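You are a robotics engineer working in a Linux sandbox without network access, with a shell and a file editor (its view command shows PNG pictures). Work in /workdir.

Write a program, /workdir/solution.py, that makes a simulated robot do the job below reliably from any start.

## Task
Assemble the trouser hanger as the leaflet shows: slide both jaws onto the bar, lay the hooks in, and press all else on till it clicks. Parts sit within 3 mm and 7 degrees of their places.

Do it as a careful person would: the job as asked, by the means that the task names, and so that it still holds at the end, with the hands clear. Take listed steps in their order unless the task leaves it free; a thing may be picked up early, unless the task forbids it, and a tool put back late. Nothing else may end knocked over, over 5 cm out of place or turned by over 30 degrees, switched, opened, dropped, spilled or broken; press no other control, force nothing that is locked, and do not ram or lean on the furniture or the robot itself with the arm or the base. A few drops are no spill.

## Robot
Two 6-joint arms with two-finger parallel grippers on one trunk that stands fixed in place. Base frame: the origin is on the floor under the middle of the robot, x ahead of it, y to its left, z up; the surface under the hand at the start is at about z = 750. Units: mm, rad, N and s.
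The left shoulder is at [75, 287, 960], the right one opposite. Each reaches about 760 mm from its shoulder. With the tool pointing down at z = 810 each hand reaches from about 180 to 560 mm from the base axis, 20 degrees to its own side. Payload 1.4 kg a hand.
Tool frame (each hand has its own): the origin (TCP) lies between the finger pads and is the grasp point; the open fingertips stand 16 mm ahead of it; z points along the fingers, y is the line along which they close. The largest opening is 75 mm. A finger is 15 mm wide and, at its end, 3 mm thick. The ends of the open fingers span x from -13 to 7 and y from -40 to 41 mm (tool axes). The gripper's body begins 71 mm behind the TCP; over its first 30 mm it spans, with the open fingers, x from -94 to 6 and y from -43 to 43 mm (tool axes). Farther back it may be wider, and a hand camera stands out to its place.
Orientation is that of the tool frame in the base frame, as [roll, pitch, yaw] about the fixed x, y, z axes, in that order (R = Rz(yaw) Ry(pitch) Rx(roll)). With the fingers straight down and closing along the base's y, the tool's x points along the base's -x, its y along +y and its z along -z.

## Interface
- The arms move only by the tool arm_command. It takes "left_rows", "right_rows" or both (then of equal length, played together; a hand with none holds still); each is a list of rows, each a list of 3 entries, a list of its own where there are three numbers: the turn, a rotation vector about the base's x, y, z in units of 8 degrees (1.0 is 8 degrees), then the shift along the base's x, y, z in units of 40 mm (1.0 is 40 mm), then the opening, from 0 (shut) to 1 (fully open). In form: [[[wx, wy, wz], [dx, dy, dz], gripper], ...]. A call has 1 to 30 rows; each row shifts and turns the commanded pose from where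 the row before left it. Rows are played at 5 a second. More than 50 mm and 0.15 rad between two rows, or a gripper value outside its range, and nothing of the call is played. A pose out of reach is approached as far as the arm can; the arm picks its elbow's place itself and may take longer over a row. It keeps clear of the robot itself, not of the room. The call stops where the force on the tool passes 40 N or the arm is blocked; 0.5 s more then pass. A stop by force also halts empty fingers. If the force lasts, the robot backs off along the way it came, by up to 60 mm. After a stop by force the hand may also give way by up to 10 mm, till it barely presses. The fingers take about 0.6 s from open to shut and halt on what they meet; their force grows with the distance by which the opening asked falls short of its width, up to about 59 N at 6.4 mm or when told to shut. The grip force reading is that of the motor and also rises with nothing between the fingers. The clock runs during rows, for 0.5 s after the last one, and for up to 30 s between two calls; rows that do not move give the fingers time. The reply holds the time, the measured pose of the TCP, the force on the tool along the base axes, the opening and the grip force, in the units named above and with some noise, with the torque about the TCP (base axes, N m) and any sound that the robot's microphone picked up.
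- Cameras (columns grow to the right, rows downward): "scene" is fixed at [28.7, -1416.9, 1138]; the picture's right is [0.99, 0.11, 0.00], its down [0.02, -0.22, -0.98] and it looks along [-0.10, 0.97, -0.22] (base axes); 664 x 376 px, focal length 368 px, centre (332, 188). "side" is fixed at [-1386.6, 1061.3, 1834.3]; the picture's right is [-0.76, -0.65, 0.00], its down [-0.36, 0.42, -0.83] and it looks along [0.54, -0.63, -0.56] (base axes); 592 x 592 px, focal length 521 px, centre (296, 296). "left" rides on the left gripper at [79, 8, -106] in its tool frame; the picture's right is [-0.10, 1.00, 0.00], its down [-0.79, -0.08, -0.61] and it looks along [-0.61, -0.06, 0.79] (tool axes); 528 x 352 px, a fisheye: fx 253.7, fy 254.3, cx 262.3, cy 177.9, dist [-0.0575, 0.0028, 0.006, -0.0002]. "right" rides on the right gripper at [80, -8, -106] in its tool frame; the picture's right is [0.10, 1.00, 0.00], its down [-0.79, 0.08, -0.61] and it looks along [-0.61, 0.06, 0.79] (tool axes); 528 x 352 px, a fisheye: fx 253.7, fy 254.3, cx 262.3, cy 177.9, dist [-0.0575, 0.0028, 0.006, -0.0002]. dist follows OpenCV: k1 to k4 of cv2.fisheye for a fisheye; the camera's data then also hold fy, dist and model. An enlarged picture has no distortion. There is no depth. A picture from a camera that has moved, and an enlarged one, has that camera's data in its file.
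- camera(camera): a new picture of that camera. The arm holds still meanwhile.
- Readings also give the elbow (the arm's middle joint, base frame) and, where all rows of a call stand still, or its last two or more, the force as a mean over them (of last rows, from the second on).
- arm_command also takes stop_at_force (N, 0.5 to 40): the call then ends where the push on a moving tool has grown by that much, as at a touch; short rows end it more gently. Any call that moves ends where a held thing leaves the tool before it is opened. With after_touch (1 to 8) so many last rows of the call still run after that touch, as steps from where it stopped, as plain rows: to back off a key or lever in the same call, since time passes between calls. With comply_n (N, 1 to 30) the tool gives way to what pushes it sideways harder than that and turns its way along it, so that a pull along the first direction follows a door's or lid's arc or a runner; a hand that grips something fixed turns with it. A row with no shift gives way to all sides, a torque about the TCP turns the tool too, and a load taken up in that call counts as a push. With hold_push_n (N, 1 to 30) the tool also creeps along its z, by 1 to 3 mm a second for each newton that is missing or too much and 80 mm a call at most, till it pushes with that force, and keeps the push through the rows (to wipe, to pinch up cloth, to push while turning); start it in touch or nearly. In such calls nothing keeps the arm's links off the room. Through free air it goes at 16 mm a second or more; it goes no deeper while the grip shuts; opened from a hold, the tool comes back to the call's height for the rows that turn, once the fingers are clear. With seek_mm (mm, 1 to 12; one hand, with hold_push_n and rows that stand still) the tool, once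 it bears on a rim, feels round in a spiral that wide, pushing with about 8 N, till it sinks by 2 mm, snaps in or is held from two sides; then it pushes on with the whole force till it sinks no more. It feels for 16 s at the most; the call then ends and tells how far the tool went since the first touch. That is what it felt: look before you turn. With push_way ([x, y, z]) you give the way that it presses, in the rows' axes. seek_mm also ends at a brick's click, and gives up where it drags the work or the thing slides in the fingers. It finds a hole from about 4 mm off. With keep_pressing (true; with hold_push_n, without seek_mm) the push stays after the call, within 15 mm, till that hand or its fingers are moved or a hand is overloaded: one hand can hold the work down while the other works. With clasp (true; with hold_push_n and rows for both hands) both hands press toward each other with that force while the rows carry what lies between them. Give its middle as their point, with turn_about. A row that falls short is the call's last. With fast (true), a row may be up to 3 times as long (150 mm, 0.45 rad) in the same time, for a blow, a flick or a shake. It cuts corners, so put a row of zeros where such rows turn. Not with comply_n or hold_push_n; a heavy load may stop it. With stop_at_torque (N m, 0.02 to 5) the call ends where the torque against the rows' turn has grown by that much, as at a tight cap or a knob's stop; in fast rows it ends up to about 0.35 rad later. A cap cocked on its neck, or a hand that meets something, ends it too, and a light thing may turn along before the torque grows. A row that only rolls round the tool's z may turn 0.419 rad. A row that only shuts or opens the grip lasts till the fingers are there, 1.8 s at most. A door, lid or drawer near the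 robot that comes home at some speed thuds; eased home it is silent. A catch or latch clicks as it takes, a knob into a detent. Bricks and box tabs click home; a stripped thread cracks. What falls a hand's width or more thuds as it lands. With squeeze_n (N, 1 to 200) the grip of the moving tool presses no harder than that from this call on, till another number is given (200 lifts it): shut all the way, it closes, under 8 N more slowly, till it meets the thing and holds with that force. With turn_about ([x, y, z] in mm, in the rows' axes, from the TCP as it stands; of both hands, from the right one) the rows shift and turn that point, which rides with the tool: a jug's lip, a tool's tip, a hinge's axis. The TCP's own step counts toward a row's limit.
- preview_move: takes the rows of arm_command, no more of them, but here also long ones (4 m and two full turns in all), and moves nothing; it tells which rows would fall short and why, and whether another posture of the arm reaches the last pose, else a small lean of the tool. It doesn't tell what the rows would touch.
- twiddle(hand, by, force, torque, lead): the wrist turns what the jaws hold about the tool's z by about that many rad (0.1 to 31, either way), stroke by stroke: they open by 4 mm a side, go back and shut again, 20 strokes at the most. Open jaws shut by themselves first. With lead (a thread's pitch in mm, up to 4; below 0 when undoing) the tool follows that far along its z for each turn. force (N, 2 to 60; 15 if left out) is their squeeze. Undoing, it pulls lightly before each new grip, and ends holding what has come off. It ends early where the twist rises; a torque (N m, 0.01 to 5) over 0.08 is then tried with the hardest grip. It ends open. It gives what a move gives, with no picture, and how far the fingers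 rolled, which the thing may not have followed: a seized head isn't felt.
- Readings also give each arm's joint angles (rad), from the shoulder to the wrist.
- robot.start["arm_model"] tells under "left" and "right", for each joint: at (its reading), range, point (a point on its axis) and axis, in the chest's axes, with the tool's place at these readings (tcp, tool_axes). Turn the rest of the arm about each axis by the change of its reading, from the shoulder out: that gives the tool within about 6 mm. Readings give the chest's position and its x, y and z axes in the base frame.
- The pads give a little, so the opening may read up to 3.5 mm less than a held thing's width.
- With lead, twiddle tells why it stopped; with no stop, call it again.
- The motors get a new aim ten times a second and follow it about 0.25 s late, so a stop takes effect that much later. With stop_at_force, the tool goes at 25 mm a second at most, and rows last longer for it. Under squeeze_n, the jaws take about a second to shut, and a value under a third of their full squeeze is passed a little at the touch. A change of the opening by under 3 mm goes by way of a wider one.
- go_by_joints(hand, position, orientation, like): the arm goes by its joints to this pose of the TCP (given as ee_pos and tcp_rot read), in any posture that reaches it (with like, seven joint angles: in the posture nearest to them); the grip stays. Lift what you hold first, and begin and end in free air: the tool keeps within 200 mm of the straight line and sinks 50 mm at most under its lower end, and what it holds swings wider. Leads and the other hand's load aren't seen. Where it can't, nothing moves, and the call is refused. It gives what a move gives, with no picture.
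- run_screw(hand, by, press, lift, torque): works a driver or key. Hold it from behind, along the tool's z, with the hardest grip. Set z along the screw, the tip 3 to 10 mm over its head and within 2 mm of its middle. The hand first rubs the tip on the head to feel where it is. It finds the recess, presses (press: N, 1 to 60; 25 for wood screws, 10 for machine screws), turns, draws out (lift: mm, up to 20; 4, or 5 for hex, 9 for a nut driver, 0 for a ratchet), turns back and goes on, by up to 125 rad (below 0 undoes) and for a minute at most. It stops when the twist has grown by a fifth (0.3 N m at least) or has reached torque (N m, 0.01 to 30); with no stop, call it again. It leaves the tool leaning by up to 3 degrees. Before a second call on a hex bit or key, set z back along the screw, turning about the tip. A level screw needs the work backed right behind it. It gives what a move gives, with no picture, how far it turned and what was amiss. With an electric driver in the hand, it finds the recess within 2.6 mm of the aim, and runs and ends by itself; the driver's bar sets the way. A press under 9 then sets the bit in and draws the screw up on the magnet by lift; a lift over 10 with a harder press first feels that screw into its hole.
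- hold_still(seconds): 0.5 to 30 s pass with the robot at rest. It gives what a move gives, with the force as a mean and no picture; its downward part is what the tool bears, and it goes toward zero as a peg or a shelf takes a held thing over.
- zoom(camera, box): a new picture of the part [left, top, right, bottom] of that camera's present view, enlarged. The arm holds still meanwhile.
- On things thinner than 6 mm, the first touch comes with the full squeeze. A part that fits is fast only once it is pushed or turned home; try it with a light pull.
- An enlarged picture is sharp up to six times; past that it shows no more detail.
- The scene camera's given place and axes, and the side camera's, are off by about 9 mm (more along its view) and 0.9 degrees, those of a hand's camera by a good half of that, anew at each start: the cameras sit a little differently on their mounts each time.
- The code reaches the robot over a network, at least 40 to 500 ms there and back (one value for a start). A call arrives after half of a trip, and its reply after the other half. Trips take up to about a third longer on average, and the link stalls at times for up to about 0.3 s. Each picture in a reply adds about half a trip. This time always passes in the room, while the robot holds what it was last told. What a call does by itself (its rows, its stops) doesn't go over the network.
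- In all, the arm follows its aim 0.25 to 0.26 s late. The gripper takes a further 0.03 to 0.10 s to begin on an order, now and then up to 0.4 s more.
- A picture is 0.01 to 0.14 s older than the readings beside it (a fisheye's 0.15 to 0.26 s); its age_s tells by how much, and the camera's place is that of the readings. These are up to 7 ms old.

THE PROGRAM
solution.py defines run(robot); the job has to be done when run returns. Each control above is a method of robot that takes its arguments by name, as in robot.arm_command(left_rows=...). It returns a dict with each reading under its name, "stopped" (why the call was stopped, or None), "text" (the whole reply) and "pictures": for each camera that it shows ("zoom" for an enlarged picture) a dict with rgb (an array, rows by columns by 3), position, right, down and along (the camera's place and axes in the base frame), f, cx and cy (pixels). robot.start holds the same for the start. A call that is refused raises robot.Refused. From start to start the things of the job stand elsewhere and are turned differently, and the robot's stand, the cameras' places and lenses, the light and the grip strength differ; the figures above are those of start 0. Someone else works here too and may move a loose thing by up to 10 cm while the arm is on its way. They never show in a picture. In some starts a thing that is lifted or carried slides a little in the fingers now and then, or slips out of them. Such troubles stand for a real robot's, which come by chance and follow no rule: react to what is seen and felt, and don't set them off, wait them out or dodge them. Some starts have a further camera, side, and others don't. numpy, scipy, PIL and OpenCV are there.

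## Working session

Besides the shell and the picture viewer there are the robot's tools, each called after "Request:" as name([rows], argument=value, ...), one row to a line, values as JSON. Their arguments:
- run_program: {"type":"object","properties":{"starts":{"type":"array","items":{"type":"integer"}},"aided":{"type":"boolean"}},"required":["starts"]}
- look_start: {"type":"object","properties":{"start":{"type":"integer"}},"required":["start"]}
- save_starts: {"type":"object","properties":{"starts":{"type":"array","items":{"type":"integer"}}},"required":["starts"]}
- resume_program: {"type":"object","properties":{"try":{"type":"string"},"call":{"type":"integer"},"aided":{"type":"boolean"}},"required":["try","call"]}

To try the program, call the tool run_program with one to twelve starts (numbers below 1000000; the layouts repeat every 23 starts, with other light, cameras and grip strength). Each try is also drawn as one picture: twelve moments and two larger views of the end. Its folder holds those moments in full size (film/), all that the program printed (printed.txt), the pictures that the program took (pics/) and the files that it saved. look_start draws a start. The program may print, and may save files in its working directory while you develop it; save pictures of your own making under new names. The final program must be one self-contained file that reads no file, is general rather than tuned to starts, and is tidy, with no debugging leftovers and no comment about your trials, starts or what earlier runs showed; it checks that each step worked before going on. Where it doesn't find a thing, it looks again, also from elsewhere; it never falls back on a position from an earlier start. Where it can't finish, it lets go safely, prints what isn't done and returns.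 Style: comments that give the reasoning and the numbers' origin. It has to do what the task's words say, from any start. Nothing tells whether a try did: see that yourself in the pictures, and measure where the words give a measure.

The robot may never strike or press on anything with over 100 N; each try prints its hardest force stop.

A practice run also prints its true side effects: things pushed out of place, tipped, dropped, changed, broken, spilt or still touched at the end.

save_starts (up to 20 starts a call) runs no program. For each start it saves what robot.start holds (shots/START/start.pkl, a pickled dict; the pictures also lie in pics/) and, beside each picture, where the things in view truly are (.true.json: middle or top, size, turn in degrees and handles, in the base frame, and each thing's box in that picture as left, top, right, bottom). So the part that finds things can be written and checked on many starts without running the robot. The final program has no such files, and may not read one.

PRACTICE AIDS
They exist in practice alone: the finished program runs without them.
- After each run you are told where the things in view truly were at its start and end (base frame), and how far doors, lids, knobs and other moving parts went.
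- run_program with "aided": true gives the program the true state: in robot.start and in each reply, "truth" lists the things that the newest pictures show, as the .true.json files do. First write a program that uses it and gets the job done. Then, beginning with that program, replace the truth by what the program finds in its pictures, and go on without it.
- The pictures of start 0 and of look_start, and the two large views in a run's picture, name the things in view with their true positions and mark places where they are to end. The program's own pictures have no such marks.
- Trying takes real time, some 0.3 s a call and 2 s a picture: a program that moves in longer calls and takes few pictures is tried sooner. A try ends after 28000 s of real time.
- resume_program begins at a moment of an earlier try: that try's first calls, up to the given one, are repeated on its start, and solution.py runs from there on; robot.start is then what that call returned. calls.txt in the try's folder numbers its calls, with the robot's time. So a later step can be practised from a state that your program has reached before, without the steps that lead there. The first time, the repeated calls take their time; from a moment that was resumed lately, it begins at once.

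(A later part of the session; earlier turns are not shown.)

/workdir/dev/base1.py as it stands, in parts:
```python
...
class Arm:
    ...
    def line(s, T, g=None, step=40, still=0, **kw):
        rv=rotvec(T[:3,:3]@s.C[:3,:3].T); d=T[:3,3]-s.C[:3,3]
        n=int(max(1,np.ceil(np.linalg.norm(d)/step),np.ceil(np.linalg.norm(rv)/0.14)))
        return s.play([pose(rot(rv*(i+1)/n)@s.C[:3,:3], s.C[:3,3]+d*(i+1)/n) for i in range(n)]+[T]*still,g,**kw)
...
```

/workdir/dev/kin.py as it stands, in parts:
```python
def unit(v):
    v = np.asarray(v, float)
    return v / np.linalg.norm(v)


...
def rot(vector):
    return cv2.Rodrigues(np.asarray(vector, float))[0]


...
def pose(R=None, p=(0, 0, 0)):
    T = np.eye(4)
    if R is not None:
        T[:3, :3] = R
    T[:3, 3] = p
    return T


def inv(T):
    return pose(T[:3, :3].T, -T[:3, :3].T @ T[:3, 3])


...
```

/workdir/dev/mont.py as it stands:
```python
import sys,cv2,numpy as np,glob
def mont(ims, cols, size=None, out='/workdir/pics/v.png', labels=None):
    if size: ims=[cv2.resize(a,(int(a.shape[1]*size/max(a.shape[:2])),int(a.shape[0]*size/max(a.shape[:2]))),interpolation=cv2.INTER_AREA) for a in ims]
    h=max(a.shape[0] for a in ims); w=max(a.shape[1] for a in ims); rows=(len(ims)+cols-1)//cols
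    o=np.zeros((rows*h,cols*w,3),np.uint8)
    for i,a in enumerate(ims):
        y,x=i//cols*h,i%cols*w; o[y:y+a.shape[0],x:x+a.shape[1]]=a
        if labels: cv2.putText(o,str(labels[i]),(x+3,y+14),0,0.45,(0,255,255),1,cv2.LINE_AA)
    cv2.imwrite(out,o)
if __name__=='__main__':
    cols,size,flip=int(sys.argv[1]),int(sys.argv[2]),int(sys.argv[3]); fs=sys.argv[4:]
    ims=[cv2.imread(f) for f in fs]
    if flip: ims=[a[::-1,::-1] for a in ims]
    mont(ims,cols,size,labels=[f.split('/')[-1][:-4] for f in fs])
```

Request:
run_program(starts=[2,3,4], aided=true)

```text
start 2: the program ran to its end; ended at 132 s after 124 calls; force stops 0; side effects: none; picture: runs/008_start2/film.png
truly, at the start (base frame, mm): white hanger frame middle [407.0, -60.0, 759.0], turned -90.0 degrees; large grey hook middle [559.0, 40.0, 755.0], turned 69.0 degrees; small grey hook middle [275.0, -199.0, 756.0], turned -6.0 degrees; blue hanger jaw middle [436.0, 174.0, 761.0], turned 47.0 degrees; blue hanger jaw middle [433.0, -432.0, 761.0], turned 116.0 degrees; white neck cover middle [292.0, 101.0, 757.0], turned 62.0 degrees; red size button middle [495.0, -180.0, 755.0], turned -161.0 degrees; black grip pad middle [288.0, 251.0, 754.0], turned 130.0 degrees; white hanger lever middle [343.0, 345.0, 754.0], turned 105.0 degrees; wide steel spring middle [563.0, 205.0, 760.0], turned -123.0 degrees; grey end stop middle [342.0, -71.0, 757.0], turned -106.0 degrees; black grip pad middle [341.0, -23.0, 754.0], turned 96.0 degrees; white hanger lever middle [549.0, -89.0, 754.0], turned -178.0 degrees; wide steel spring middle [477.0, -342.0, 760.0], turned -27.0 degrees; grey end stop middle [233.0, 77.0, 757.0], turned 131.0 degrees; blue packet middle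 [325.0, 465.0, 758.0], turned -6.0 degrees
truly, at the end (base frame, mm): white hanger frame middle [407.0, -60.0, 759.0], turned -90.0 degrees; large grey hook middle [559.0, 40.0, 755.0], turned 69.0 degrees; small grey hook middle [275.0, -199.0, 756.0], turned -6.0 degrees; blue hanger jaw middle [436.0, 174.0, 761.0], turned 47.0 degrees; blue hanger jaw middle [433.0, -432.0, 761.0], turned 116.0 degrees; white neck cover middle [292.0, 101.0, 757.0], turned 62.0 degrees; red size button middle [495.0, -180.0, 755.0], turned -161.0 degrees; black grip pad middle [288.0, 251.0, 754.0], turned 130.0 degrees; white hanger lever middle [343.0, 345.0, 754.0], turned 105.0 degrees; wide steel spring middle [563.0, 205.0, 760.0], turned -123.0 degrees; grey end stop middle [342.0, -71.0, 757.0], turned -106.0 degrees; black grip pad middle [341.0, -23.0, 754.0], turned 96.0 degrees; white hanger lever middle [549.0, -89.0, 754.0], turned -178.0 degrees; wide steel spring middle [477.0, -342.0, 760.0], turned -27.0 degrees; grey end stop middle [233.0, 77.0, 757.0], turned 131.0 degrees; blue packet middle [325.0, 465.0, 758.0], turned -6.0 degrees
9006.222494602203 9135.343632221222

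start 3: the program ran to its end; ended at 168 s after 124 calls; force stops 0; side effects: none; picture: runs/008_start3/film.png
truly, at the start (base frame, mm): white hanger frame middle [461.0, -73.0, 759.0], turned -96.0 degrees; large grey hook middle [597.0, -232.0, 755.0], turned -175.0 degrees; small grey hook middle [331.0, -376.0, 756.0], turned -161.0 degrees; blue hanger jaw middle [313.0, 29.0, 761.0], turned -45.0 degrees; blue hanger jaw middle [515.0, -482.0, 761.0], turned 82.0 degrees; white neck cover middle [510.0, 192.0, 757.0], turned 130.0 degrees; red size button middle [576.0, -357.0, 755.0], turned 93.0 degrees; black grip pad middle [343.0, 197.0, 754.0], turned 79.0 degrees; white hanger lever middle [337.0, 352.0, 754.0], turned -48.0 degrees; wide steel spring middle [623.0, 17.0, 760.0], turned -178.0 degrees; grey end stop middle [630.0, 239.0, 757.0], turned 7.0 degrees; black grip pad middle [573.0, 21.0, 754.0], turned -10.0 degrees; white hanger lever middle [343.0, -155.0, 754.0], turned 104.0 degrees; wide steel spring middle [560.0, -45.0, 760.0], turned 8.0 degrees; teal dryer arm middle [375.0, -559.0, 758.0], turned 2.0 degrees; teal dryer arm middle [535.0, -559.0, 758.0], turned 178.0 degrees
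truly, at the end (base frame, mm): white hanger frame middle [461.0, -73.0, 759.0], turned -96.0 degrees; large grey hook middle [597.0, -232.0, 755.0], turned -175.0 degrees; small grey hook middle [331.0, -376.0, 756.0], turned -161.0 degrees; blue hanger jaw middle [313.0, 29.0, 761.0], turned -45.0 degrees; blue hanger jaw middle [515.0, -482.0, 761.0], turned 82.0 degrees; white neck cover middle [510.0, 192.0, 757.0], turned 130.0 degrees; red size button middle [576.0, -357.0, 755.0], turned 93.0 degrees; black grip pad middle [343.0, 197.0, 754.0], turned 79.0 degrees; white hanger lever middle [337.0, 352.0, 754.0], turned -48.0 degrees; wide steel spring middle [623.0, 17.0, 760.0], turned -178.0 degrees; grey end stop middle [630.0, 239.0, 757.0], turned 7.0 degrees; black grip pad middle [573.0, 21.0, 754.0], turned -10.0 degrees; white hanger lever middle [343.0, -155.0, 754.0], turned 104.0 degrees; wide steel spring middle [560.0, -45.0, 760.0], turned 8.0 degrees; blue packet middle [375.0, 465.0, 758.0], turned -6.0 degrees; teal dryer arm middle [375.0, -559.0, 758.0], turned 2.0 degrees
truly, parts that move: brown mailer right inner wall turns from 90 (shut) to 0 (open) degrees: 0 at the start, 0 to 0 on the way, 0 at the end
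9006.700877904892 9158.393914937973

start 4: the program ran to its end; ended at 145 s after 124 calls; force stops 0; side effects: none; picture: runs/008_start4/film.png
truly, at the start (base frame, mm): white hanger frame middle [446.0, -69.0, 759.0], turned 86.0 degrees; large grey hook middle [647.0, 171.0, 755.0], turned 86.0 degrees; small grey hook middle [543.0, 8.0, 756.0], turned -157.0 degrees; blue hanger jaw middle [464.0, 185.0, 761.0], turned -138.0 degrees; blue hanger jaw middle [573.0, -275.0, 761.0], turned -76.0 degrees; white neck cover middle [707.0, -37.0, 757.0], turned -169.0 degrees; red size button middle [680.0, -141.0, 755.0], turned -32.0 degrees; black grip pad middle [569.0, 301.0, 754.0], turned -12.0 degrees; white hanger lever middle [429.0, 430.0, 754.0], turned -54.0 degrees; wide steel spring middle [515.0, 363.0, 760.0], turned 16.0 degrees; grey end stop middle [324.0, -76.0, 757.0], turned 170.0 degrees; black grip pad middle [549.0, -411.0, 754.0], turned -151.0 degrees; white hanger lever middle [401.0, -363.0, 754.0], turned -153.0 degrees; wide steel spring middle [514.0, -357.0, 760.0], turned 112.0 degrees; grey end stop middle [541.0, -116.0, 757.0], turned -59.0 degrees; teal dryer arm middle [425.0, -509.0, 758.0], turned 2.0 degrees
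truly, at the end (base frame, mm): white hanger frame middle [446.0, -69.0, 759.0], turned 86.0 degrees; large grey hook middle [647.0, 171.0, 755.0], turned 86.0 degrees; small grey hook middle [543.0, 8.0, 756.0], turned -157.0 degrees; blue hanger jaw middle [464.0, 185.0, 761.0], turned -138.0 degrees; blue hanger jaw middle [573.0, -275.0, 761.0], turned -76.0 degrees; white neck cover middle [707.0, -37.0, 757.0], turned -169.0 degrees; black grip pad middle [569.0, 301.0, 754.0], turned -12.0 degrees; white hanger lever middle [429.0, 430.0, 754.0], turned -54.0 degrees; wide steel spring middle [515.0, 363.0, 760.0], turned 16.0 degrees; grey end stop middle [324.0, -76.0, 757.0], turned 170.0 degrees; black grip pad middle [549.0, -411.0, 754.0], turned -151.0 degrees; white hanger lever middle [401.0, -363.0, 754.0], turned -153.0 degrees; wide steel spring middle [514.0, -357.0, 760.0], turned 112.0 degrees; grey end stop middle [541.0, -116.0, 757.0], turned -59.0 degrees; blue packet middle [425.0, 515.0, 758.0], turned -6.0 degrees; teal dryer arm middle [425.0, -509.0, 758.0], turned 2.0 degrees
9006.961145401001 9141.832644462585
```

```bash
cd /workdir; cat > dev/plot.py <<'EOF'
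import numpy as np,cv2
COL=[(255,0,0),(0,150,0),(0,0,255),(200,150,0),(200,0,200),(0,150,220),(0,0,0),(120,120,120)]
def panel(series,xr,yr,title='',w=400,h=300,line=False,grid=(10,5)):
    im=np.full((h,w,3),255,np.uint8)
    P=lambda x,y:(int((x-xr[0])/(xr[1]-xr[0])*(w-1)),int((yr[1]-y)/(yr[1]-yr[0])*(h-1)))
    for x in np.arange(np.ceil(xr[0]/grid[0])*grid[0],xr[1],grid[0]): cv2.line(im,P(x,yr[0]),P(x,yr[1]),(220,)*3 if abs(x)>1e-9 else (120,)*3); cv2.putText(im,'%g'%x,(P(x,0)[0]+1,h-3),0,.3,(0,0,0))
    for y in np.arange(np.ceil(yr[0]/grid[1])*grid[1],yr[1],grid[1]): cv2.line(im,P(xr[0],y),P(xr[1],y),(220,)*3 if abs(y)>1e-9 else (120,)*3); cv2.putText(im,'%g'%round(y,6),(1,P(0,y)[1]-1),0,.3,(0,0,0))
    for k,(x,y) in enumerate(series):
        pts=[P(a,b) for a,b in zip(x,y) if np.isfinite(a) and np.isfinite(b)]
        for p in pts: cv2.circle(im,p,2,COL[k%8],-1)
        if line and pts: cv2.polylines(im,[np.array(pts)],False,COL[k%8])
    cv2.putText(im,title,(30,14),0,.45,(0,0,0)); cv2.rectangle(im,(0,0),(w-1,h-1),(0,0,0)); return im
EOF
cat > /tmp/t.py <<'EOF'
import sys; sys.path.insert(0,'dev'); from plot import *; from mont import mont; import pickle
S=[]
for s in(2,3,4):
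    D=pickle.load(open(f'runs/008_start{s}/data.pkl','rb'))
    for side in('left','right'):
        E=[e for e in D['log'] if e['side']==side and 'A' in e]
        S.append((np.array([e['A'] for e in E])*1000,np.array([e['dq'] for e in E])*1000))
mont([panel([(A[:,j],d[:,j]) for A,d in S],(-b*2.3,b*2.3),(-b,b),f'j{j+1}',450,330) for j,b in enumerate([9,25,16,17,13,16])],3)
EOF
python3 /tmp/t.py
```

```text
(no output)
```

View /workdir/pics/v.png

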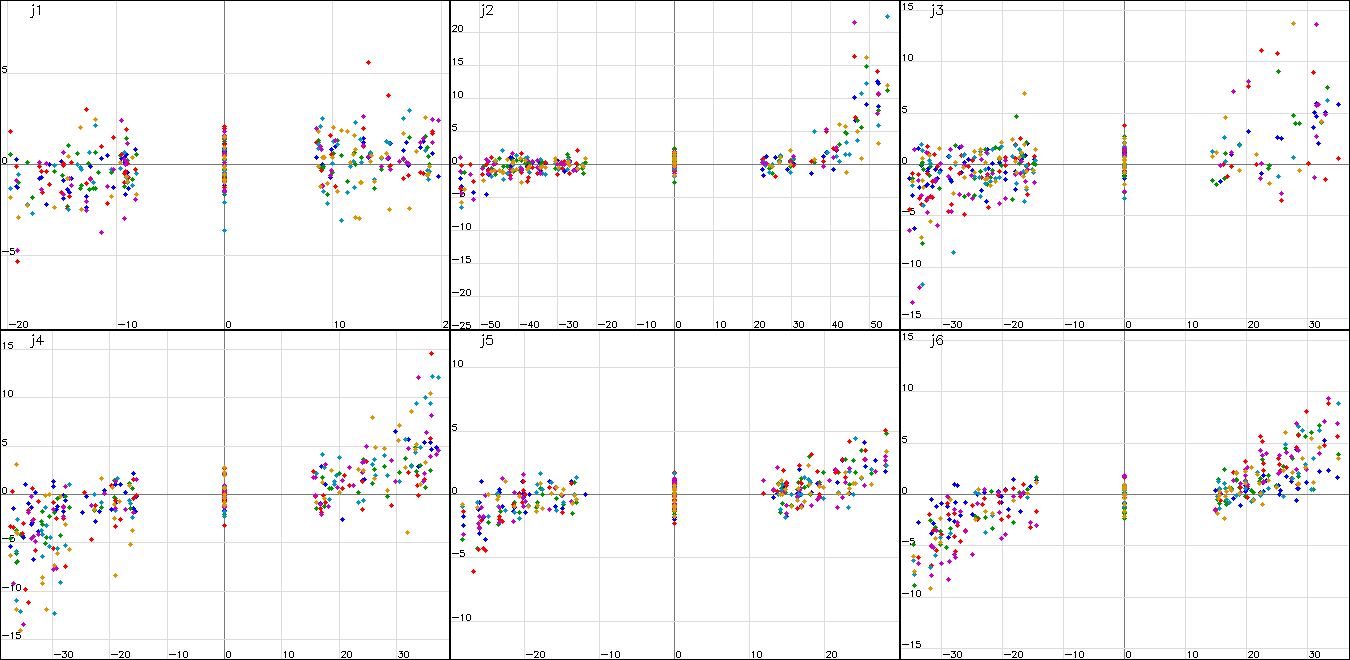

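```bash
cd /workdir; cat > dev/vis.py <<'EOF'
def apply(T, points):
    return np.asarray(points, float) @ T[:3, :3].T + T[:3, 3]


def flat(x, y, yaw, z=0.0):
    return pose(rot([0, 0, yaw]), [x, y, z])


def rect(x0, x1, y0, y1, z):
    return [(x0, y0, z), (x1, y0, z), (x1, y1, z), (x0, y1, z)]


def box(x0, x1, y0, y1, z0, z1):
    return rect(x0, x1, y0, y1, z0) + rect(x0, x1, y0, y1, z1)


def prism(outline, z0, z1):
    return [(x, y, z) for z in (z0, z1) for x, y in outline]


def circle(x, y, radius, z, corners=24):
    return [(x + radius * math.cos(a), y + radius * math.sin(a), z)
            for a in np.arange(corners) * 2 * np.pi / corners]


def mirrored(points):
    return [(-x, y, z) for x, y, z in points]


def pair(points):
    return [points, mirrored(points)]


def bow(x, y, radius, width, start, end, z0, z1, count):
    angles = np.radians(np.linspace(start, end, count + 1))
    return [prism([(x + r * math.cos(a), y + r * math.sin(a)) for a in ends
                   for r in (radius - width / 2, radius + width / 2)], z0, z1)
            for ends in zip(angles, angles[1:])]


class Shape:
    def __init__(self, pieces, holes=(), fillet=0.0, colour="any", spacing=1.0):
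        self.pieces = [np.array(p, float) for p in pieces]
        self.fillet, self.colour = fillet, colour
        self.corners = np.vstack(self.pieces + [np.array(h, float) for h in holes])
        planes, edges, first = [], [], 0
        for piece in self.pieces:
            hull = ConvexHull(piece)
            planes.append(np.unique(hull.equations.round(5), axis=0))
            for i, neighbours in enumerate(hull.neighbors):
                for j in neighbours[neighbours > i]:
                    n1, n2 = hull.equations[i, :3], hull.equations[j, :3]
                    if n1 @ n2 < 0.9995:
                        a, b = np.intersect1d(hull.simplices[i], hull.simplices[j])
                        edges.append((first + a, first + b, n1, n2, False))
            first += len(piece)
        for hole in holes:
            middle = np.mean(hole, axis=0)
            for i in range(len(hole)):
                a, b = first + i, first + (i + 1) % len(hole)
                inward = unit(middle - (self.corners[a] + self.corners[b]) / 2)
                edges.append((a, b, np.array([0, 0, 1.0]), inward, True))
            first += len(hole)
        self.planes = np.vstack(planes)
        self.starts = np.cumsum([0] + [len(p) for p in planes[:-1]])
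        samples = []
        for a, b, n1, n2, hole in edges:
            count = max(1, round(np.linalg.norm(self.corners[a] - self.corners[b]) / spacing))
            samples += [(a, b, (k + 0.5) / count, *n1, *n2, hole) for k in range(count)]
        s = np.array(samples)
        a, b = self.corners[s[:, 0].astype(int)], self.corners[s[:, 1].astype(int)]
        points, n1, n2 = a + (b - a) * s[:, 2:3], s[:, 3:6], s[:, 6:9]
        cosine = np.sum(n1 * n2, axis=1, keepdims=True)
        seam = np.zeros(len(s), bool)
        for face, other in ((n1, n2), (n2, n1)):
            onward = (other - cosine * face) / np.sqrt(1 - cosine ** 2)
            seam |= self.distance(points + 0.2 * onward - 0.1 * face) < 0
        keep = ~seam | (s[:, 9] > 0)
        self.index = s[keep, :3]
        self.points, self.n1, self.n2 = points[keep], n1[keep], n2[keep]
        self.along = ((b - a) / np.linalg.norm(b - a, axis=1, keepdims=True))[keep]
        self.cosine = cosine[keep, 0]
        self.low, self.high = self.corners.min(axis=0), self.corners.max(axis=0)
        self.middle = (self.low + self.high) / 2
        self.radius = np.linalg.norm(self.high - self.low) / 2

    def distance(self, points):
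        height = points @ self.planes[:, :3].T + self.planes[:, 3]
        return np.maximum.reduceat(height, self.starts, axis=1).min(axis=1)

    def hides(self, points, eye, grow):
        height = (points @ self.planes[:, :3].T + self.planes[:, 3] - grow).astype(np.float32)
        rate = ((eye - points) @ self.planes[:, :3].T).astype(np.float32)
        rate[np.abs(rate) < 1e-9] = 1e-9
        cut = -height / rate
        enter = np.maximum.reduceat(np.where(rate < 0, cut, 0), self.starts, axis=1)
        leave = np.minimum.reduceat(np.where(rate > 0, cut, 1), self.starts, axis=1)
        return (np.maximum(enter, 0) < leave).any(axis=1)

    def edges(self, eye, stride=1):
        index = np.arange(0, len(self.points), stride)
        points, n1, n2 = self.points[index], self.n1[index], self.n2[index]
        view = eye - points
        view /= np.linalg.norm(view, axis=1, keepdims=True)
        f1, f2 = np.sum(view * n1, axis=1), np.sum(view * n2, axis=1)
        across = np.cross(view, self.along[index])
        length = np.linalg.norm(across, axis=1, keepdims=True) + 1e-9
        across *= np.where(np.sum(across * (n1 + n2), axis=1, keepdims=True) < 0, -1, 1) / length
        outline = np.minimum(f1, f2) < 0
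        cosine = self.cosine[index]
        keep = (np.maximum(f1, f2) > 0) & (outline | (cosine < 0.85)) & (length[:, 0] > 0.3)
        corner = (n1 + n2) / (1 + cosine[:, None])
        crest = corner / np.linalg.norm(corner, axis=1, keepdims=True)
        rounding = self.fillet * (np.where(outline[:, None], across, crest) - corner)
        return index[keep], points[keep], rounding[keep], across[keep], outline[keep]


class View:
    def __init__(self, picture, T):
        self.T = T
        self.rgb = np.asarray(picture["rgb"])
        self.size = np.array(self.rgb.shape[1::-1])
        self.focal = np.array([picture["f"], picture.get("fy", picture["f"])], float)
        self.centre = np.array([picture["cx"], picture["cy"]], float)
        self.dist = picture.get("dist") if picture.get("model") == "fisheye" else None
        self.image = cv2.GaussianBlur(self.rgb.astype(np.float32), (0, 0), 0.8)

    def project(self, points):
        v = (np.asarray(points, float) - self.T[:3, 3]) @ self.T[:3, :3]
        if self.dist is None:
            return v[..., :2] / np.maximum(v[..., 2:], 1e-3) * self.focal + self.centre
        off = np.hypot(v[..., :1], v[..., 1:2]) + 1e-9
        angle = np.minimum(np.arctan2(off, v[..., 2:]), 1.7)
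        bent = angle * np.polyval([*self.dist[::-1], 1], angle ** 2)
        return v[..., :2] / off * bent * self.focal + self.centre

    def inside(self, pixels, margin=3):
        ok = ((pixels > margin) & (pixels < self.size - margin)).all(axis=-1)
        if self.dist is not None:
            ok &= np.linalg.norm((pixels - self.centre) / self.focal, axis=-1) < 1.0
        return ok

    def sample(self, pixels, image=None):
        grid = (pixels - 0.5).astype(np.float32)
        return cv2.remap(self.image if image is None else image, grid, None, cv2.INTER_LINEAR,
                         borderMode=cv2.BORDER_REPLICATE)


class Body:
    def __init__(self, shape, T, slack=None, pivot=None, held=False):
        self.shape, self.T, self.slack, self.held = shape, T.copy(), slack, held
        self.pivot = shape.middle if pivot is None else np.array(pivot, float)


def likeness(rgb, colour):
    r, g, b = (rgb[..., i] + 6.0 for i in range(3))
    ramp = lambda v, lo, hi: np.clip((v - lo) / (hi - lo), 0, 1)
    if colour == "blue":
        return ramp(b / g, 1.12, 1.28)
    if colour == "red":
        return ramp(r / g, 1.2, 1.6)
    if colour == "any":
        return np.ones_like(r)
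    return ramp(r / g, 0.68, 0.84) * ramp(r / g, 1.7, 1.4)


def visible_edges(view, body, bodies, most=900):
    shape, T = body.shape, body.T
    eye = apply(inv(T), view.T[:3, 3])
    index, points, rounding, across, outline = shape.edges(eye)
    keep = np.flatnonzero(view.inside(view.project(apply(T, points))))
    keep = keep[::max(1, len(keep) // most)]
    world = apply(T, points[keep])
    seen = np.ones(len(keep), bool)
    for other in bodies:
        back = inv(other.T)
        local, other_eye = apply(back, world), apply(back, view.T[:3, 3])
        ray = other_eye - local
        miss = np.linalg.norm(np.cross(other.shape.middle - local, ray), axis=1) / np.linalg.norm(ray, axis=1)
        near = seen & (miss < other.shape.radius + 1)
        if near.any():
            seen[near] = ~other.shape.hides(local[near], other_eye, -0.05 if other is body else 0.4)
    keep = keep[seen]
    R = T[:3, :3].T
    return dict(index=index[keep], points=apply(T, points[keep] + rounding[keep]), across=across[keep] @ R,
                along=shape.along[index[keep]] @ R, outline=outline[keep])


def match_edges(view, body, edges, reach):
    points, across = edges["points"], edges["across"]
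    pixels = view.project(points)
    step = view.project(points + 0.1 * across) - pixels
    per_mm = np.linalg.norm(step, axis=1) * 10
    step *= 10 / per_mm[:, None]
    side = view.project(points + 0.1 * edges["along"]) - pixels
    side /= np.linalg.norm(side, axis=1, keepdims=True)
    span = max(reach * np.median(per_mm), 1.5)
    half = int(min(span, 60)) + 3
    offsets = np.arange(-half, half + 1)
    line = pixels[:, None] + offsets[None, :, None] * step[:, None]
    spread = np.clip(0.3 * np.median(per_mm), 0.7, 2.5)
    profile = sum(view.sample(line + k * spread * side[:, None]) for k in (-1, 0, 1)) / 3
    tone = np.sqrt(profile + 10) * 20
    slope = np.linalg.norm(tone[:, 2:] - tone[:, :-2], axis=2) / 2
    before, here, after = slope[:, :-2], slope[:, 1:-1], slope[:, 2:]
    peak = (here >= before) & (here > after) & (here > 2.5)
    place = offsets[2:-2] + 0.5 * (before - after) / np.minimum(before - 2 * here + after, -1e-6)
    like = likeness(profile, body.shape.colour)
    inner, outer = like[:, :-4], like[:, 4:]
    fits = np.where(edges["outline"][:, None], 0.15 + 0.85 * inner * (1 - 0.4 * outer), 0.15 + 0.85 * inner * outer)
    strength = peak * fits * here / (here + 8)
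    best = np.argmax(strength * np.exp(-(offsets[2:-2] / span) ** 2), axis=1)
    rows = np.arange(len(best))
    strength = strength[rows, best]
    return np.where(strength > 0, place[rows, best], 0) / per_mm, strength, per_mm


def nudge(T, pivot, change):
    R = rot(change[3:])
    return T @ pose(R, pivot + change[:3] - R @ pivot)


def fit(view, bodies, camera_slack=None, reaches=(3, 2, 1.2, 0.8, 0.5, 0.4), focus=None):
    moving = [b for b in bodies if b.slack is not None]
    if focus is None:
        focus = apply(moving[0].T, moving[0].pivot)
    scale = np.array([1, 1, 1] + [np.pi / 180] * 3)
    slacks = [np.full(6, 1e-4) if camera_slack is None else camera_slack] + [b.slack for b in moving]
    prior = np.concatenate([1 / (np.maximum(s, 1e-4) * scale) ** 2 for s in slacks])
    total = np.zeros(len(prior))
    for reach in reaches:
        blocks = []
        for k, body in enumerate(moving, 1):
            edges = visible_edges(view, body, bodies)
            body.edges = edges
            if not len(edges["points"]):
                edges.update(offset=np.zeros(0), strength=np.zeros(0), good=np.zeros(0, bool))
                continue
            offset, strength, per_mm = match_edges(view, body, edges, reach)
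            J = np.zeros((len(offset), len(prior)))
            if not body.held:
                J[:, :3] = -edges["across"]
                J[:, 3:6] = -np.cross(edges["points"] - focus, edges["across"])
            local = edges["across"] @ body.T[:3, :3]
            J[:, 6 * k:6 * k + 3] = local
            J[:, 6 * k + 3:6 * k + 6] = np.cross(apply(inv(body.T), edges["points"]) - body.pivot, local)
            noise = np.hypot(0.08, 0.35 / per_mm) * np.where(edges["outline"], 1, 1.6)
            edges.update(offset=offset, strength=strength, noise=noise, J=J,
                         good=(strength > 0.15) & (np.abs(offset) < 3 * noise))
            blocks.append((J, offset, strength, noise))
        if not blocks:
            return np.diag(1 / prior)
        J, offset, strength, noise = (np.concatenate(b) for b in zip(*blocks))
        change = np.zeros(len(prior))
        for soft in (0.8, 0.5, 0.3, 0.2):
            width = np.maximum(soft * reach, 1.5 * noise)
            weight = strength / (1 + ((offset - J @ change) / width) ** 2) ** 2 / (noise ** 2 + (0.1 * reach) ** 2) / 6
            H = (J.T * weight) @ J + np.diag(prior)
            change = np.linalg.solve(H, J.T @ (weight * offset) - prior * total)
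        total += change
        view.T = nudge(np.eye(4), focus, change[:6]) @ view.T
        for body in bodies:
            if body.held:
                body.T = nudge(np.eye(4), focus, change[:6]) @ body.T
        for k, body in enumerate(moving, 1):
            body.T = nudge(body.T, body.pivot, change[6 * k:6 * k + 6])
    return np.linalg.inv(H)


def search(view, body, bodies, reach, turns=(0,)):
    centre = apply(body.T, body.pivot)
    per_mm = view.focal[0] / np.linalg.norm(centre - view.T[:3, 3])
    shrink = min(1.0, 1.6 / per_mm)
    small = cv2.resize(view.image, None, fx=shrink, fy=shrink, interpolation=cv2.INTER_AREA)
    tone = np.sqrt(small + 10) * 20
    like = likeness(small, body.shape.colour).astype(np.float32)
    gx, gy = (cv2.Sobel(tone, cv2.CV_32F, *d) / 8 for d in ((1, 0), (0, 1)))
    lx, ly = (cv2.Sobel(like, cv2.CV_32F, *d) / 8 for d in ((1, 0), (0, 1)))
    strength = np.sqrt(np.sum(gx ** 2 + gy ** 2, axis=2)) + 1e-6
    near = cv2.dilate(like, np.ones((3, 3), np.uint8))
    half = int(reach * per_mm * shrink) + 1
    maps = []
    for a in np.arange(16) * np.pi / 8:
        slope = np.linalg.norm(gx * math.cos(a) + gy * math.sin(a), axis=2)
        score = (slope / strength) ** 4 * slope / (slope + 6) * (0.3 + 0.7 * near)
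        score *= 0.7 + np.clip(-2 * (lx * math.cos(a) + ly * math.sin(a)), -0.6, 0.3)
        score = cv2.GaussianBlur(cv2.dilate(score.astype(np.float32), np.ones((3, 3), np.uint8)), (0, 0), 0.8)
        maps.append(np.pad(score, half + 1, constant_values=0.1))
    start, best = body.T.copy(), (-1, body.T)
    for turn in turns:
        body.T = nudge(np.eye(4), centre, np.array([0, 0, 0, 0, 0, np.radians(turn)])) @ start
        edges = visible_edges(view, body, bodies, 300)
        if len(edges["points"]) < 10:
            continue
        pixels = view.project(edges["points"])
        tangent = view.project(edges["points"] + 0.1 * edges["along"]) - pixels
        normal = tangent[:, ::-1] * [1, -1]
        normal *= np.sign(np.sum(normal * (view.project(edges["points"] + 0.1 * edges["across"]) - pixels), axis=1))[:, None]
        bins = np.round(np.arctan2(normal[:, 1], normal[:, 0]) * 8 / np.pi).astype(int) % 16
        weights = np.where(edges["outline"], 1.0, 0.4)
        votes = np.zeros((2 * half + 1, 2 * half + 1), np.float32)
        for (x, y), k, w in zip((pixels * shrink).astype(int) + 1, bins, weights):
            votes += w * maps[k][y:y + 2 * half + 1, x:x + 2 * half + 1]
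        y, x = np.unravel_index(np.argmax(votes), votes.shape)
        if votes[y, x] / weights.sum() > best[0]:
            J = (view.project(centre + np.eye(3)[:2]) - view.project(centre)).T
            shift = np.linalg.solve(J, np.array([x - half, y - half]) / shrink)
            best = (votes[y, x] / weights.sum(), pose(p=[*shift, 0]) @ body.T)
    body.T = best[1]
    return best[0]
EOF
cat > dev/models0.py <<'EOF'
# parametric models for measuring
PAR={}; BUILD={}
def model(name,**par):
    def deco(f): PAR[name]=dict(par); BUILD[name]=f; return f
    return deco
class NS:
    def __init__(s,d): s.__dict__.update(d)
@model('jaw',y1=30,t=3,to=10,ti=7.5,zi=9,zr=11.5,rw=2.5,rx=12,rz=15,p0=13.2,p1=17.5,pw=4,pz=19.5,q0=14.3,q1=16.5,qw=2,top=23,sx=14,sw=1.5,sy=-23,sl=6.5,py=-50,ox=14,oy=10,ix=11.5,iy=7.5,ph=5,r=0.3)
def _(p):
    P=[box(-18,18,p.y1-92,p.y1,0,p.t),box(-18,18,p.ti,p.to,p.t,p.zi),box(-18,18,-p.to,-p.ti,p.t,p.zi),box(-18,18,-p.to,p.to,p.zi,p.zr),box(-p.rx,p.rx,-p.rw,p.rw,p.zr,p.rz)]
    P+=pair(box(p.p0,p.p1,-p.pw,p.pw,p.zr,p.pz)+rect(p.q0,p.q1,-p.qw,p.qw,p.top))
    P+=pair(box(p.ix,p.ox,p.py-p.iy,p.py+p.iy,p.t,p.ph))+[box(-p.ox,p.ox,p.py+p.iy,p.py+p.oy,p.t,p.ph),box(-p.ox,p.ox,p.py-p.oy,p.py-p.iy,p.t,p.ph)]
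    return P,pair(rect(p.sx-p.sw,p.sx+p.sw,p.sy-p.sl,p.sy+p.sl,p.t)),'blue'
@model('frame',h=12,sx=7,y0=-20,x1=12,y1=11,x2=55,w2=9,fl=2,sy=7,nx=14,ny=44,cx=4,tx=8,ty=20,lx=16.5,ly=41,w3=8.5,z3=1.5,z4=10.5,x3=90,bw=7,b0=3.5,b1=8.5,x4=160,ew=3.5,e0=5,e1=7,hx=153,hr=3,pr=2.6,pz=16,pr2=1.8,top=19,r=0.4)
def _(p):
    P=pair(prism([(p.sx,p.y0),(p.x1,p.y0),(p.x2,-p.w2),(p.x2,p.w2),(p.nx,p.y1),(p.sx,p.y1)],0,p.h))+[box(-p.sx,p.sx,p.y0,p.sy,0,p.fl),box(-p.sx,p.sx,p.sy,p.y1,0,p.h),box(-p.tx,p.tx,p.y1,p.ny,0,p.fl)]
    P+=pair(box(p.tx,p.nx,p.y1,p.ty,0,p.h))+pair(box(p.cx,p.nx,p.ty,p.ny,0,p.h))+pair(box(p.nx,p.lx,p.ly,p.ny,0,p.h))
    P+=pair(box(p.x2,p.x3,-p.w3,p.w3,p.z3,p.z4))+pair(box(p.x3,p.x4,-p.bw,p.bw,p.b0,p.b1)+[(166,y,z) for y in(-p.ew,p.ew) for z in(p.e0,p.e1)])
    P+=[circle(0,0,p.pr,p.fl,16)+circle(0,0,p.pr,p.pz,16)+circle(0,0,p.pr2,p.top,16)]
    return P,pair(circle(p.hx,0,p.hr,p.b1,16)),'white'
@model('lever',y1=30,z0=4,z1=7.6,ex=10,ey=22,n1=4.6,nw=12.5,n2=-10,ww=12.3,w0=-35,w1=-42,fw=16,f1=-58,fx=12,r=0.3)
def _(p):
    sym=lambda o:prism(o+[(-x,y) for x,y in o],p.z0,p.z1)
    return [sym([(p.ex,p.y1),(17,p.ey),(17,p.n1)]),sym([(p.nw,p.n1),(p.nw,-p.n1)]),sym([(17,-p.n1),(17,p.n2)]),sym([(p.ww,p.n2),(p.ww,p.w0)]),sym([(p.ww,p.w0),(p.fw,p.w1),(p.fw,p.f1),(p.fx,p.y1-92)])],[],'white'
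@model('cover',x=17.5,y=13.5,z=10.5,top=13,i=14.7,c=2,j=16,r=0.5)
def _(p): return [box(-p.x,p.x,-p.y,p.y,p.z,p.top)]+pair(box(p.i,p.x,-p.y,p.y,p.c,p.z)+rect(p.j,p.x,-p.y,p.y,0)),[],'white'
@model('stop',x=8,y=10,z=9,top=14,i=7.5,c=2,j=9,r=0.6)
def _(p):
    leg=box(-p.x,p.x,p.i,p.y,p.c,p.z)+rect(-p.x,p.x,p.j,p.y,0)
    return [box(-p.x,p.x,-p.y,p.y,p.z,p.top),leg,[(x,-y,z) for x,y,z in leg]],[],'grey'
@model('pad',x=11,y=7,top=8,c=1.2,d=1,r=0.1)
def _(p): return [box(-p.x,p.x,-p.y,p.y,p.c,p.top)+rect(p.d-p.x,p.x-p.d,p.d-p.y,p.y-p.d,0)],[],'black'
@model('button',x=11,top=10,r=0.6)
def _(p): return [circle(0,0,p.x,0,48)+circle(0,0,p.x,p.top,48)],[],'red'
@model('spring',x=14.5,y=6,t=1,z1=18.5,x2=13,z2=19.8,x3=6,top=21,r=0.05)
def _(p):
    strip=lambda o:[(x,y,z) for x,z in o for y in(-p.y,p.y)]
    return pair(strip([(p.x,0),(p.x-p.t,0),(p.x-p.t,p.z1-.3),(p.x,p.z1)]))+pair(strip([(p.x-p.t,p.z1-.3),(p.x,p.z1),(p.x2,p.z2),(p.x2-.3,p.z2-p.t)]))+pair(strip([(p.x2,p.z2),(p.x2-.3,p.z2-p.t),(p.x3,p.top),(p.x3,p.top-p.t)]))+[box(-p.x3,p.x3,-p.y,p.y,p.top-p.t,p.top)],[],'any'
def hook(p,sg,z0,z1):
    # ring about (0,cy); it joins the straight shank through a counter bend of radius b
    d=p.R+p.b; a=math.degrees(math.acos(p.b/d)); yb=p.cy-d*math.sin(math.radians(a))
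    P=bow(0,p.cy,p.R,p.w,-a,p.end,z0,z1,22)+bow(p.b,yb,p.b,p.w,180,180-a,z0,z1,5)
    e=math.radians(p.end)
    P+=[sum((circle(p.R*math.cos(e),p.cy+p.R*math.sin(e),p.w/2,z,16) for z in(z0,z1)),[])]
    return [[(sg*x,sg*y,z) for x,y,z in q] for q in P],yb
@model('large',R=24,w=8,b=14,cy=74,end=205,z1=10,sw=3.2,hw=7,hl=7,z0=2.5,r=0.05)
def _(p):
    P,yb=hook(p,1,0,p.z1)
    return P+[circle(0,yb,p.w/2,0,16)+circle(0,yb,p.w/2,p.z1,16),box(-p.sw,p.sw,p.hl,yb,p.z0+1,p.z1),box(-p.hw,p.hw,0,p.hl,p.z0+1,p.z1)],[],'grey'
@model('small',R=14,w=8,b=8,cy=48,end=215,z1=12,sw=6.2,y1=6.2,y2=-20,y3=-27,z0=2.5,hr=3.2,r=0.05)
def _(p):
    P,yb=hook(p,-1,0,p.z1)
    P=[mirrored(q) for q in P]
    return P+[box(-p.sw,p.sw,p.y2,p.y1,p.z0+1,p.z1),box(-p.sw,p.sw,p.y3,p.y2,0,p.z1)],[circle(0,0,p.hr,p.z1,20)],'grey'
def make(name,par=None):
    par=par or PAR[name]; P,H,c=BUILD[name](NS(par)); return Shape(P,H,par['r'],c)
def corners(name,par):
    P,H,c=BUILD[name](NS(par)); return np.vstack([np.array(q,float) for q in list(P)+list(H)])
EOF
cat > dev/lib.py <<'EOF'
import sys,os,json,glob; sys.path.insert(0,'/workdir/dev')
from mont import mont
from plot import panel
from scipy.spatial import ConvexHull
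for _f in ('head','kin','vis','models0'): exec(open(f'/workdir/dev/{_f}.py').read())
def campose(c): return pose(Rotation.from_matrix(np.array([c['right'],c['down'],c['along']]).T).as_matrix(),c['position'])
def draw(view,bodies,up=1,flip=True,crop=False,only=None):
    im=cv2.resize(view.rgb[:,:,::-1],None,fx=up,fy=up,interpolation=cv2.INTER_CUBIC); allp=[]
    for b in (only or bodies):
        e=visible_edges(view,b,bodies,3000)
        if not len(e['points']): continue
        off,st,pm=match_edges(view,b,e,0.4); ok=(st>0.15)&(np.abs(off)<3*np.hypot(.08,.35/pm))
        P=view.project(e['points'])*up; allp.append(P)
        for p,o in zip(P,ok): cv2.circle(im,(int((p[0]-.5)*16),int((p[1]-.5)*16)),14,(0,255,0) if o else (0,0,255),-1,cv2.LINE_AA,4)
    if crop and allp:
        P=np.vstack(allp); lo=np.maximum(P.min(0)-15,0).astype(int); hi=(P.max(0)+15).astype(int); im=im[lo[1]:hi[1],lo[0]:hi[0]]
    return np.ascontiguousarray(im[::-1,::-1]) if flip else im
if os.path.exists('/workdir/dev/par.json'):
    for _k,_v in json.load(open('/workdir/dev/par.json')).items(): PAR[_k].update({a:b for a,b in _v.items() if a in PAR[_k]})
def true_pose(t,shape):
    T=flat(*t['centre'][:2],np.radians(t['yaw']),750); return T@pose(p=[-shape.middle[0],-shape.middle[1],0])
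EOF
cat > dev/measure.py <<'EOF'
exec(open('/workdir/dev/lib.py').read())
S=pickle.load(open('runs/005_start2/data.pkl','rb'))['shots']
def measure(name,items,fixed=(),its=(2,1.5,1,1,.7,.5,.4,.4)):
    par=dict(PAR[name]); keys=[k for k in par if k not in fixed]; p0=dict(par)
    for reach in its:
        shape=make(name,par); n=len(keys); A=np.zeros((n,n)); g=np.zeros(n); c0=corners(name,par)
        dC=np.array([(corners(name,{**par,k:par[k]+1e-3})-c0)/1e-3 for k in keys]); res=[]
        for v,b in items:
            b.shape=shape; b.slack=[20,20,10,3,3,5]
            fit(v,[b],reaches=(reach,reach)); e=b.edges
            ix=shape.index[e['index']]; dP=dC[:,ix[:,0].astype(int)]*(1-ix[:,2:3])+dC[:,ix[:,1].astype(int)]*ix[:,2:3]
            loc=e['across']@b.T[:3,:3]; Jp=np.einsum('knj,nj->nk',dP,loc)
            if 'r' in keys:
                cor=(shape.n1+shape.n2)[e['index']]/(1+shape.cosine[e['index'],None]); cr=cor/np.linalg.norm(cor,axis=1,keepdims=True)
                Jp[:,keys.index('r')]=np.sum((np.where(e['outline'][:,None],loc,cr)-cor)*loc,1)
            Jb=e['J'][:,6:12]; w=e['strength']/(1+(e['offset']/(0.5*reach))**2)**2/e['noise']**2/6
            Hb=np.linalg.inv((Jb.T*w)@Jb+np.diag([1e-3]*3+[100]*3)); X=(Jp.T*w)@Jb
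            A+=(Jp.T*w)@Jp-X@Hb@X.T; g+=Jp.T@(w*e['offset'])-X@Hb@(Jb.T@(w*e['offset'])); res.append(e['good'].mean())
        d=np.linalg.solve(A+np.diag([0.02 if k=='end' else 30 if k=='r' else 1 for k in keys]),g)
        for k,x in zip(keys,d): par[k]+=float(np.clip(x,-3*reach,3*reach))
        par['r']=max(par['r'],0)
    sd=np.sqrt(np.diag(np.linalg.inv(A+np.eye(n)*1)))
    print(name,' '.join(f"{k}={par[k]:.2f}"+('?' if s>0.2 else '') for k,s in zip(keys,sd)),np.array(res))
    return par
def load(name,idx):
    items=[]; shape=make(name)
    for i in idx:
        s=S[i]; v=View(s['zoom'],campose(s['zoom'])); b=Body(shape,true_pose(s['truth'],shape),[20,20,10,3,3,5])
        best=None
        for dz in (0,8,16,-8):
            b.T=pose(p=[0,0,dz])@true_pose(s['truth'],shape); search(v,b,[b],30,(-6,-3,0,3,6)); sc=search(v,b,[b],5,(-2,0,2))
            if best is None or sc>best[0]: best=(sc,b.T.copy())
        b.T=best[1]; fit(v,[b],reaches=(3,3,2,2)); items.append((v,b))
    return items
SETS=dict(jaw=(range(7),()),lever=(range(7,12),('z1',)),cover=(range(12,17),('x',)),stop=(range(17,21),('x',)),large=(range(22,29),('z1',)),frame=(range(29,36),('x2','x4','ew','e0','e1','hx','hr')),small=(range(36,40),('z1',)),pad=(range(41,48),('x',)),button=(range(48,55),('x',)),spring=(range(55,58),('x',)))
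if __name__=='__main__':
    ims=[]; out=json.load(open('dev/par.json')) if os.path.exists('dev/par.json') else {}
    for name in sys.argv[2:]:
        items=load(name,SETS[name][0]); out[name]=measure(name,items,SETS[name][1]); sh=make(name,out[name]); print('   size',sh.high-sh.low)
        ims+=[draw(v,[b],2,crop=True) for v,b in items[::2][:int(sys.argv[1])]]
    json.dump(out,open('dev/par_new.json','w')); mont(ims,4,440)
EOF
time python3 dev/measure.py 2 jaw lever cover stop large frame small pad button spring
```

```text
jaw y1=29.98 t=2.51 to=9.96 ti=6.62 zi=9.12 zr=11.59 rw=2.48 rx=11.92 rz=14.59 p0=13.21 p1=18.06 pw=3.96 pz=19.79 q0=14.74 q1=18.03 qw=2.23 top=22.64 sx=13.71 sw=1.38 sy=-24.02 sl=6.66 py=-51.99 ox=13.93 oy=10.00 ix=11.55 iy=7.55 ph=5.01 r=0.09 [0.99 0.9  0.98 1.   0.96 0.98 0.98]
   size [36.11 92.   22.64]
lever y1=30.11 z0=3.88 ex=9.94 ey=22.12 n1=4.64 nw=12.60 n2=-12.06 ww=12.59 w0=-33.83 w1=-41.76 fw=16.98 f1=-57.73 fx=12.81 r=0.00 [0.93 0.77 0.9  0.77 0.92]
   size [34.   92.    3.72]
cover y=13.47 z=10.75 top=12.99 i=14.45 c=2.18? j=15.80 r=0.22 [0.95 0.99 0.92 0.84 0.99]
   size [35.   26.95 12.99]
stop y=9.80 z=8.97? top=14.34? i=6.37 c=1.78? j=7.46? r=0.81? [1.   0.96 1.   1.  ]
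   size [16.   19.6  14.34]
large R=23.05 w=7.81 b=17.06? cy=70.42? end=204.40? sw=3.34 hw=6.67 hl=7.32 z0=2.76 r=0.00 [0.85 0.89 0.85 0.86 0.91 0.91 0.92]
   size [53.85 97.29 10.  ]
frame h=12.19 sx=7.63 y0=-20.72 x1=14.44 y1=13.39 w2=7.98 fl=2.39 sy=8.59 nx=14.55 ny=45.51 cx=4.02 tx=7.61 ty=21.24 lx=17.57 ly=42.54 w3=8.29 z3=2.35 z4=9.95 x3=92.99 bw=6.22 b0=3.68 b1=8.74 pr=2.60? pz=16.00? pr2=1.78 top=19.68 r=0.20 [0.85 0.84 0.85 0.85 0.88 0.89 0.9 ]
   size [332.    66.23  19.68]
small R=15.31 w=8.92 b=6.78? cy=50.48? end=224.46? sw=7.62 y1=8.66 y2=-22.66? y3=-29.27? z0=1.78 hr=3.40 r=0.01 [0.78 0.77 0.77 0.63]
   size [39.43 78.91 12.  ]
pad y=7.04 top=7.46? c=0.44? d=0.32? r=0.51? [0.98 0.98 0.98 0.98 0.88 0.83 0.83]
   size [22.   14.09  7.46]
button top=9.75 r=0.41? [0.94 0.94 0.99 0.94 0.94 0.96 0.92]
   size [22.   22.    9.75]
spring y=6.56 t=0.07 z1=21.08? x2=14.41 z2=21.15? x3=7.50 top=22.56? r=0.01 [0.77 0.94 0.75]
   size [29.   13.12 22.56]
real	0m16.922s
user	0m18.326s
sys	0m0.275s
```

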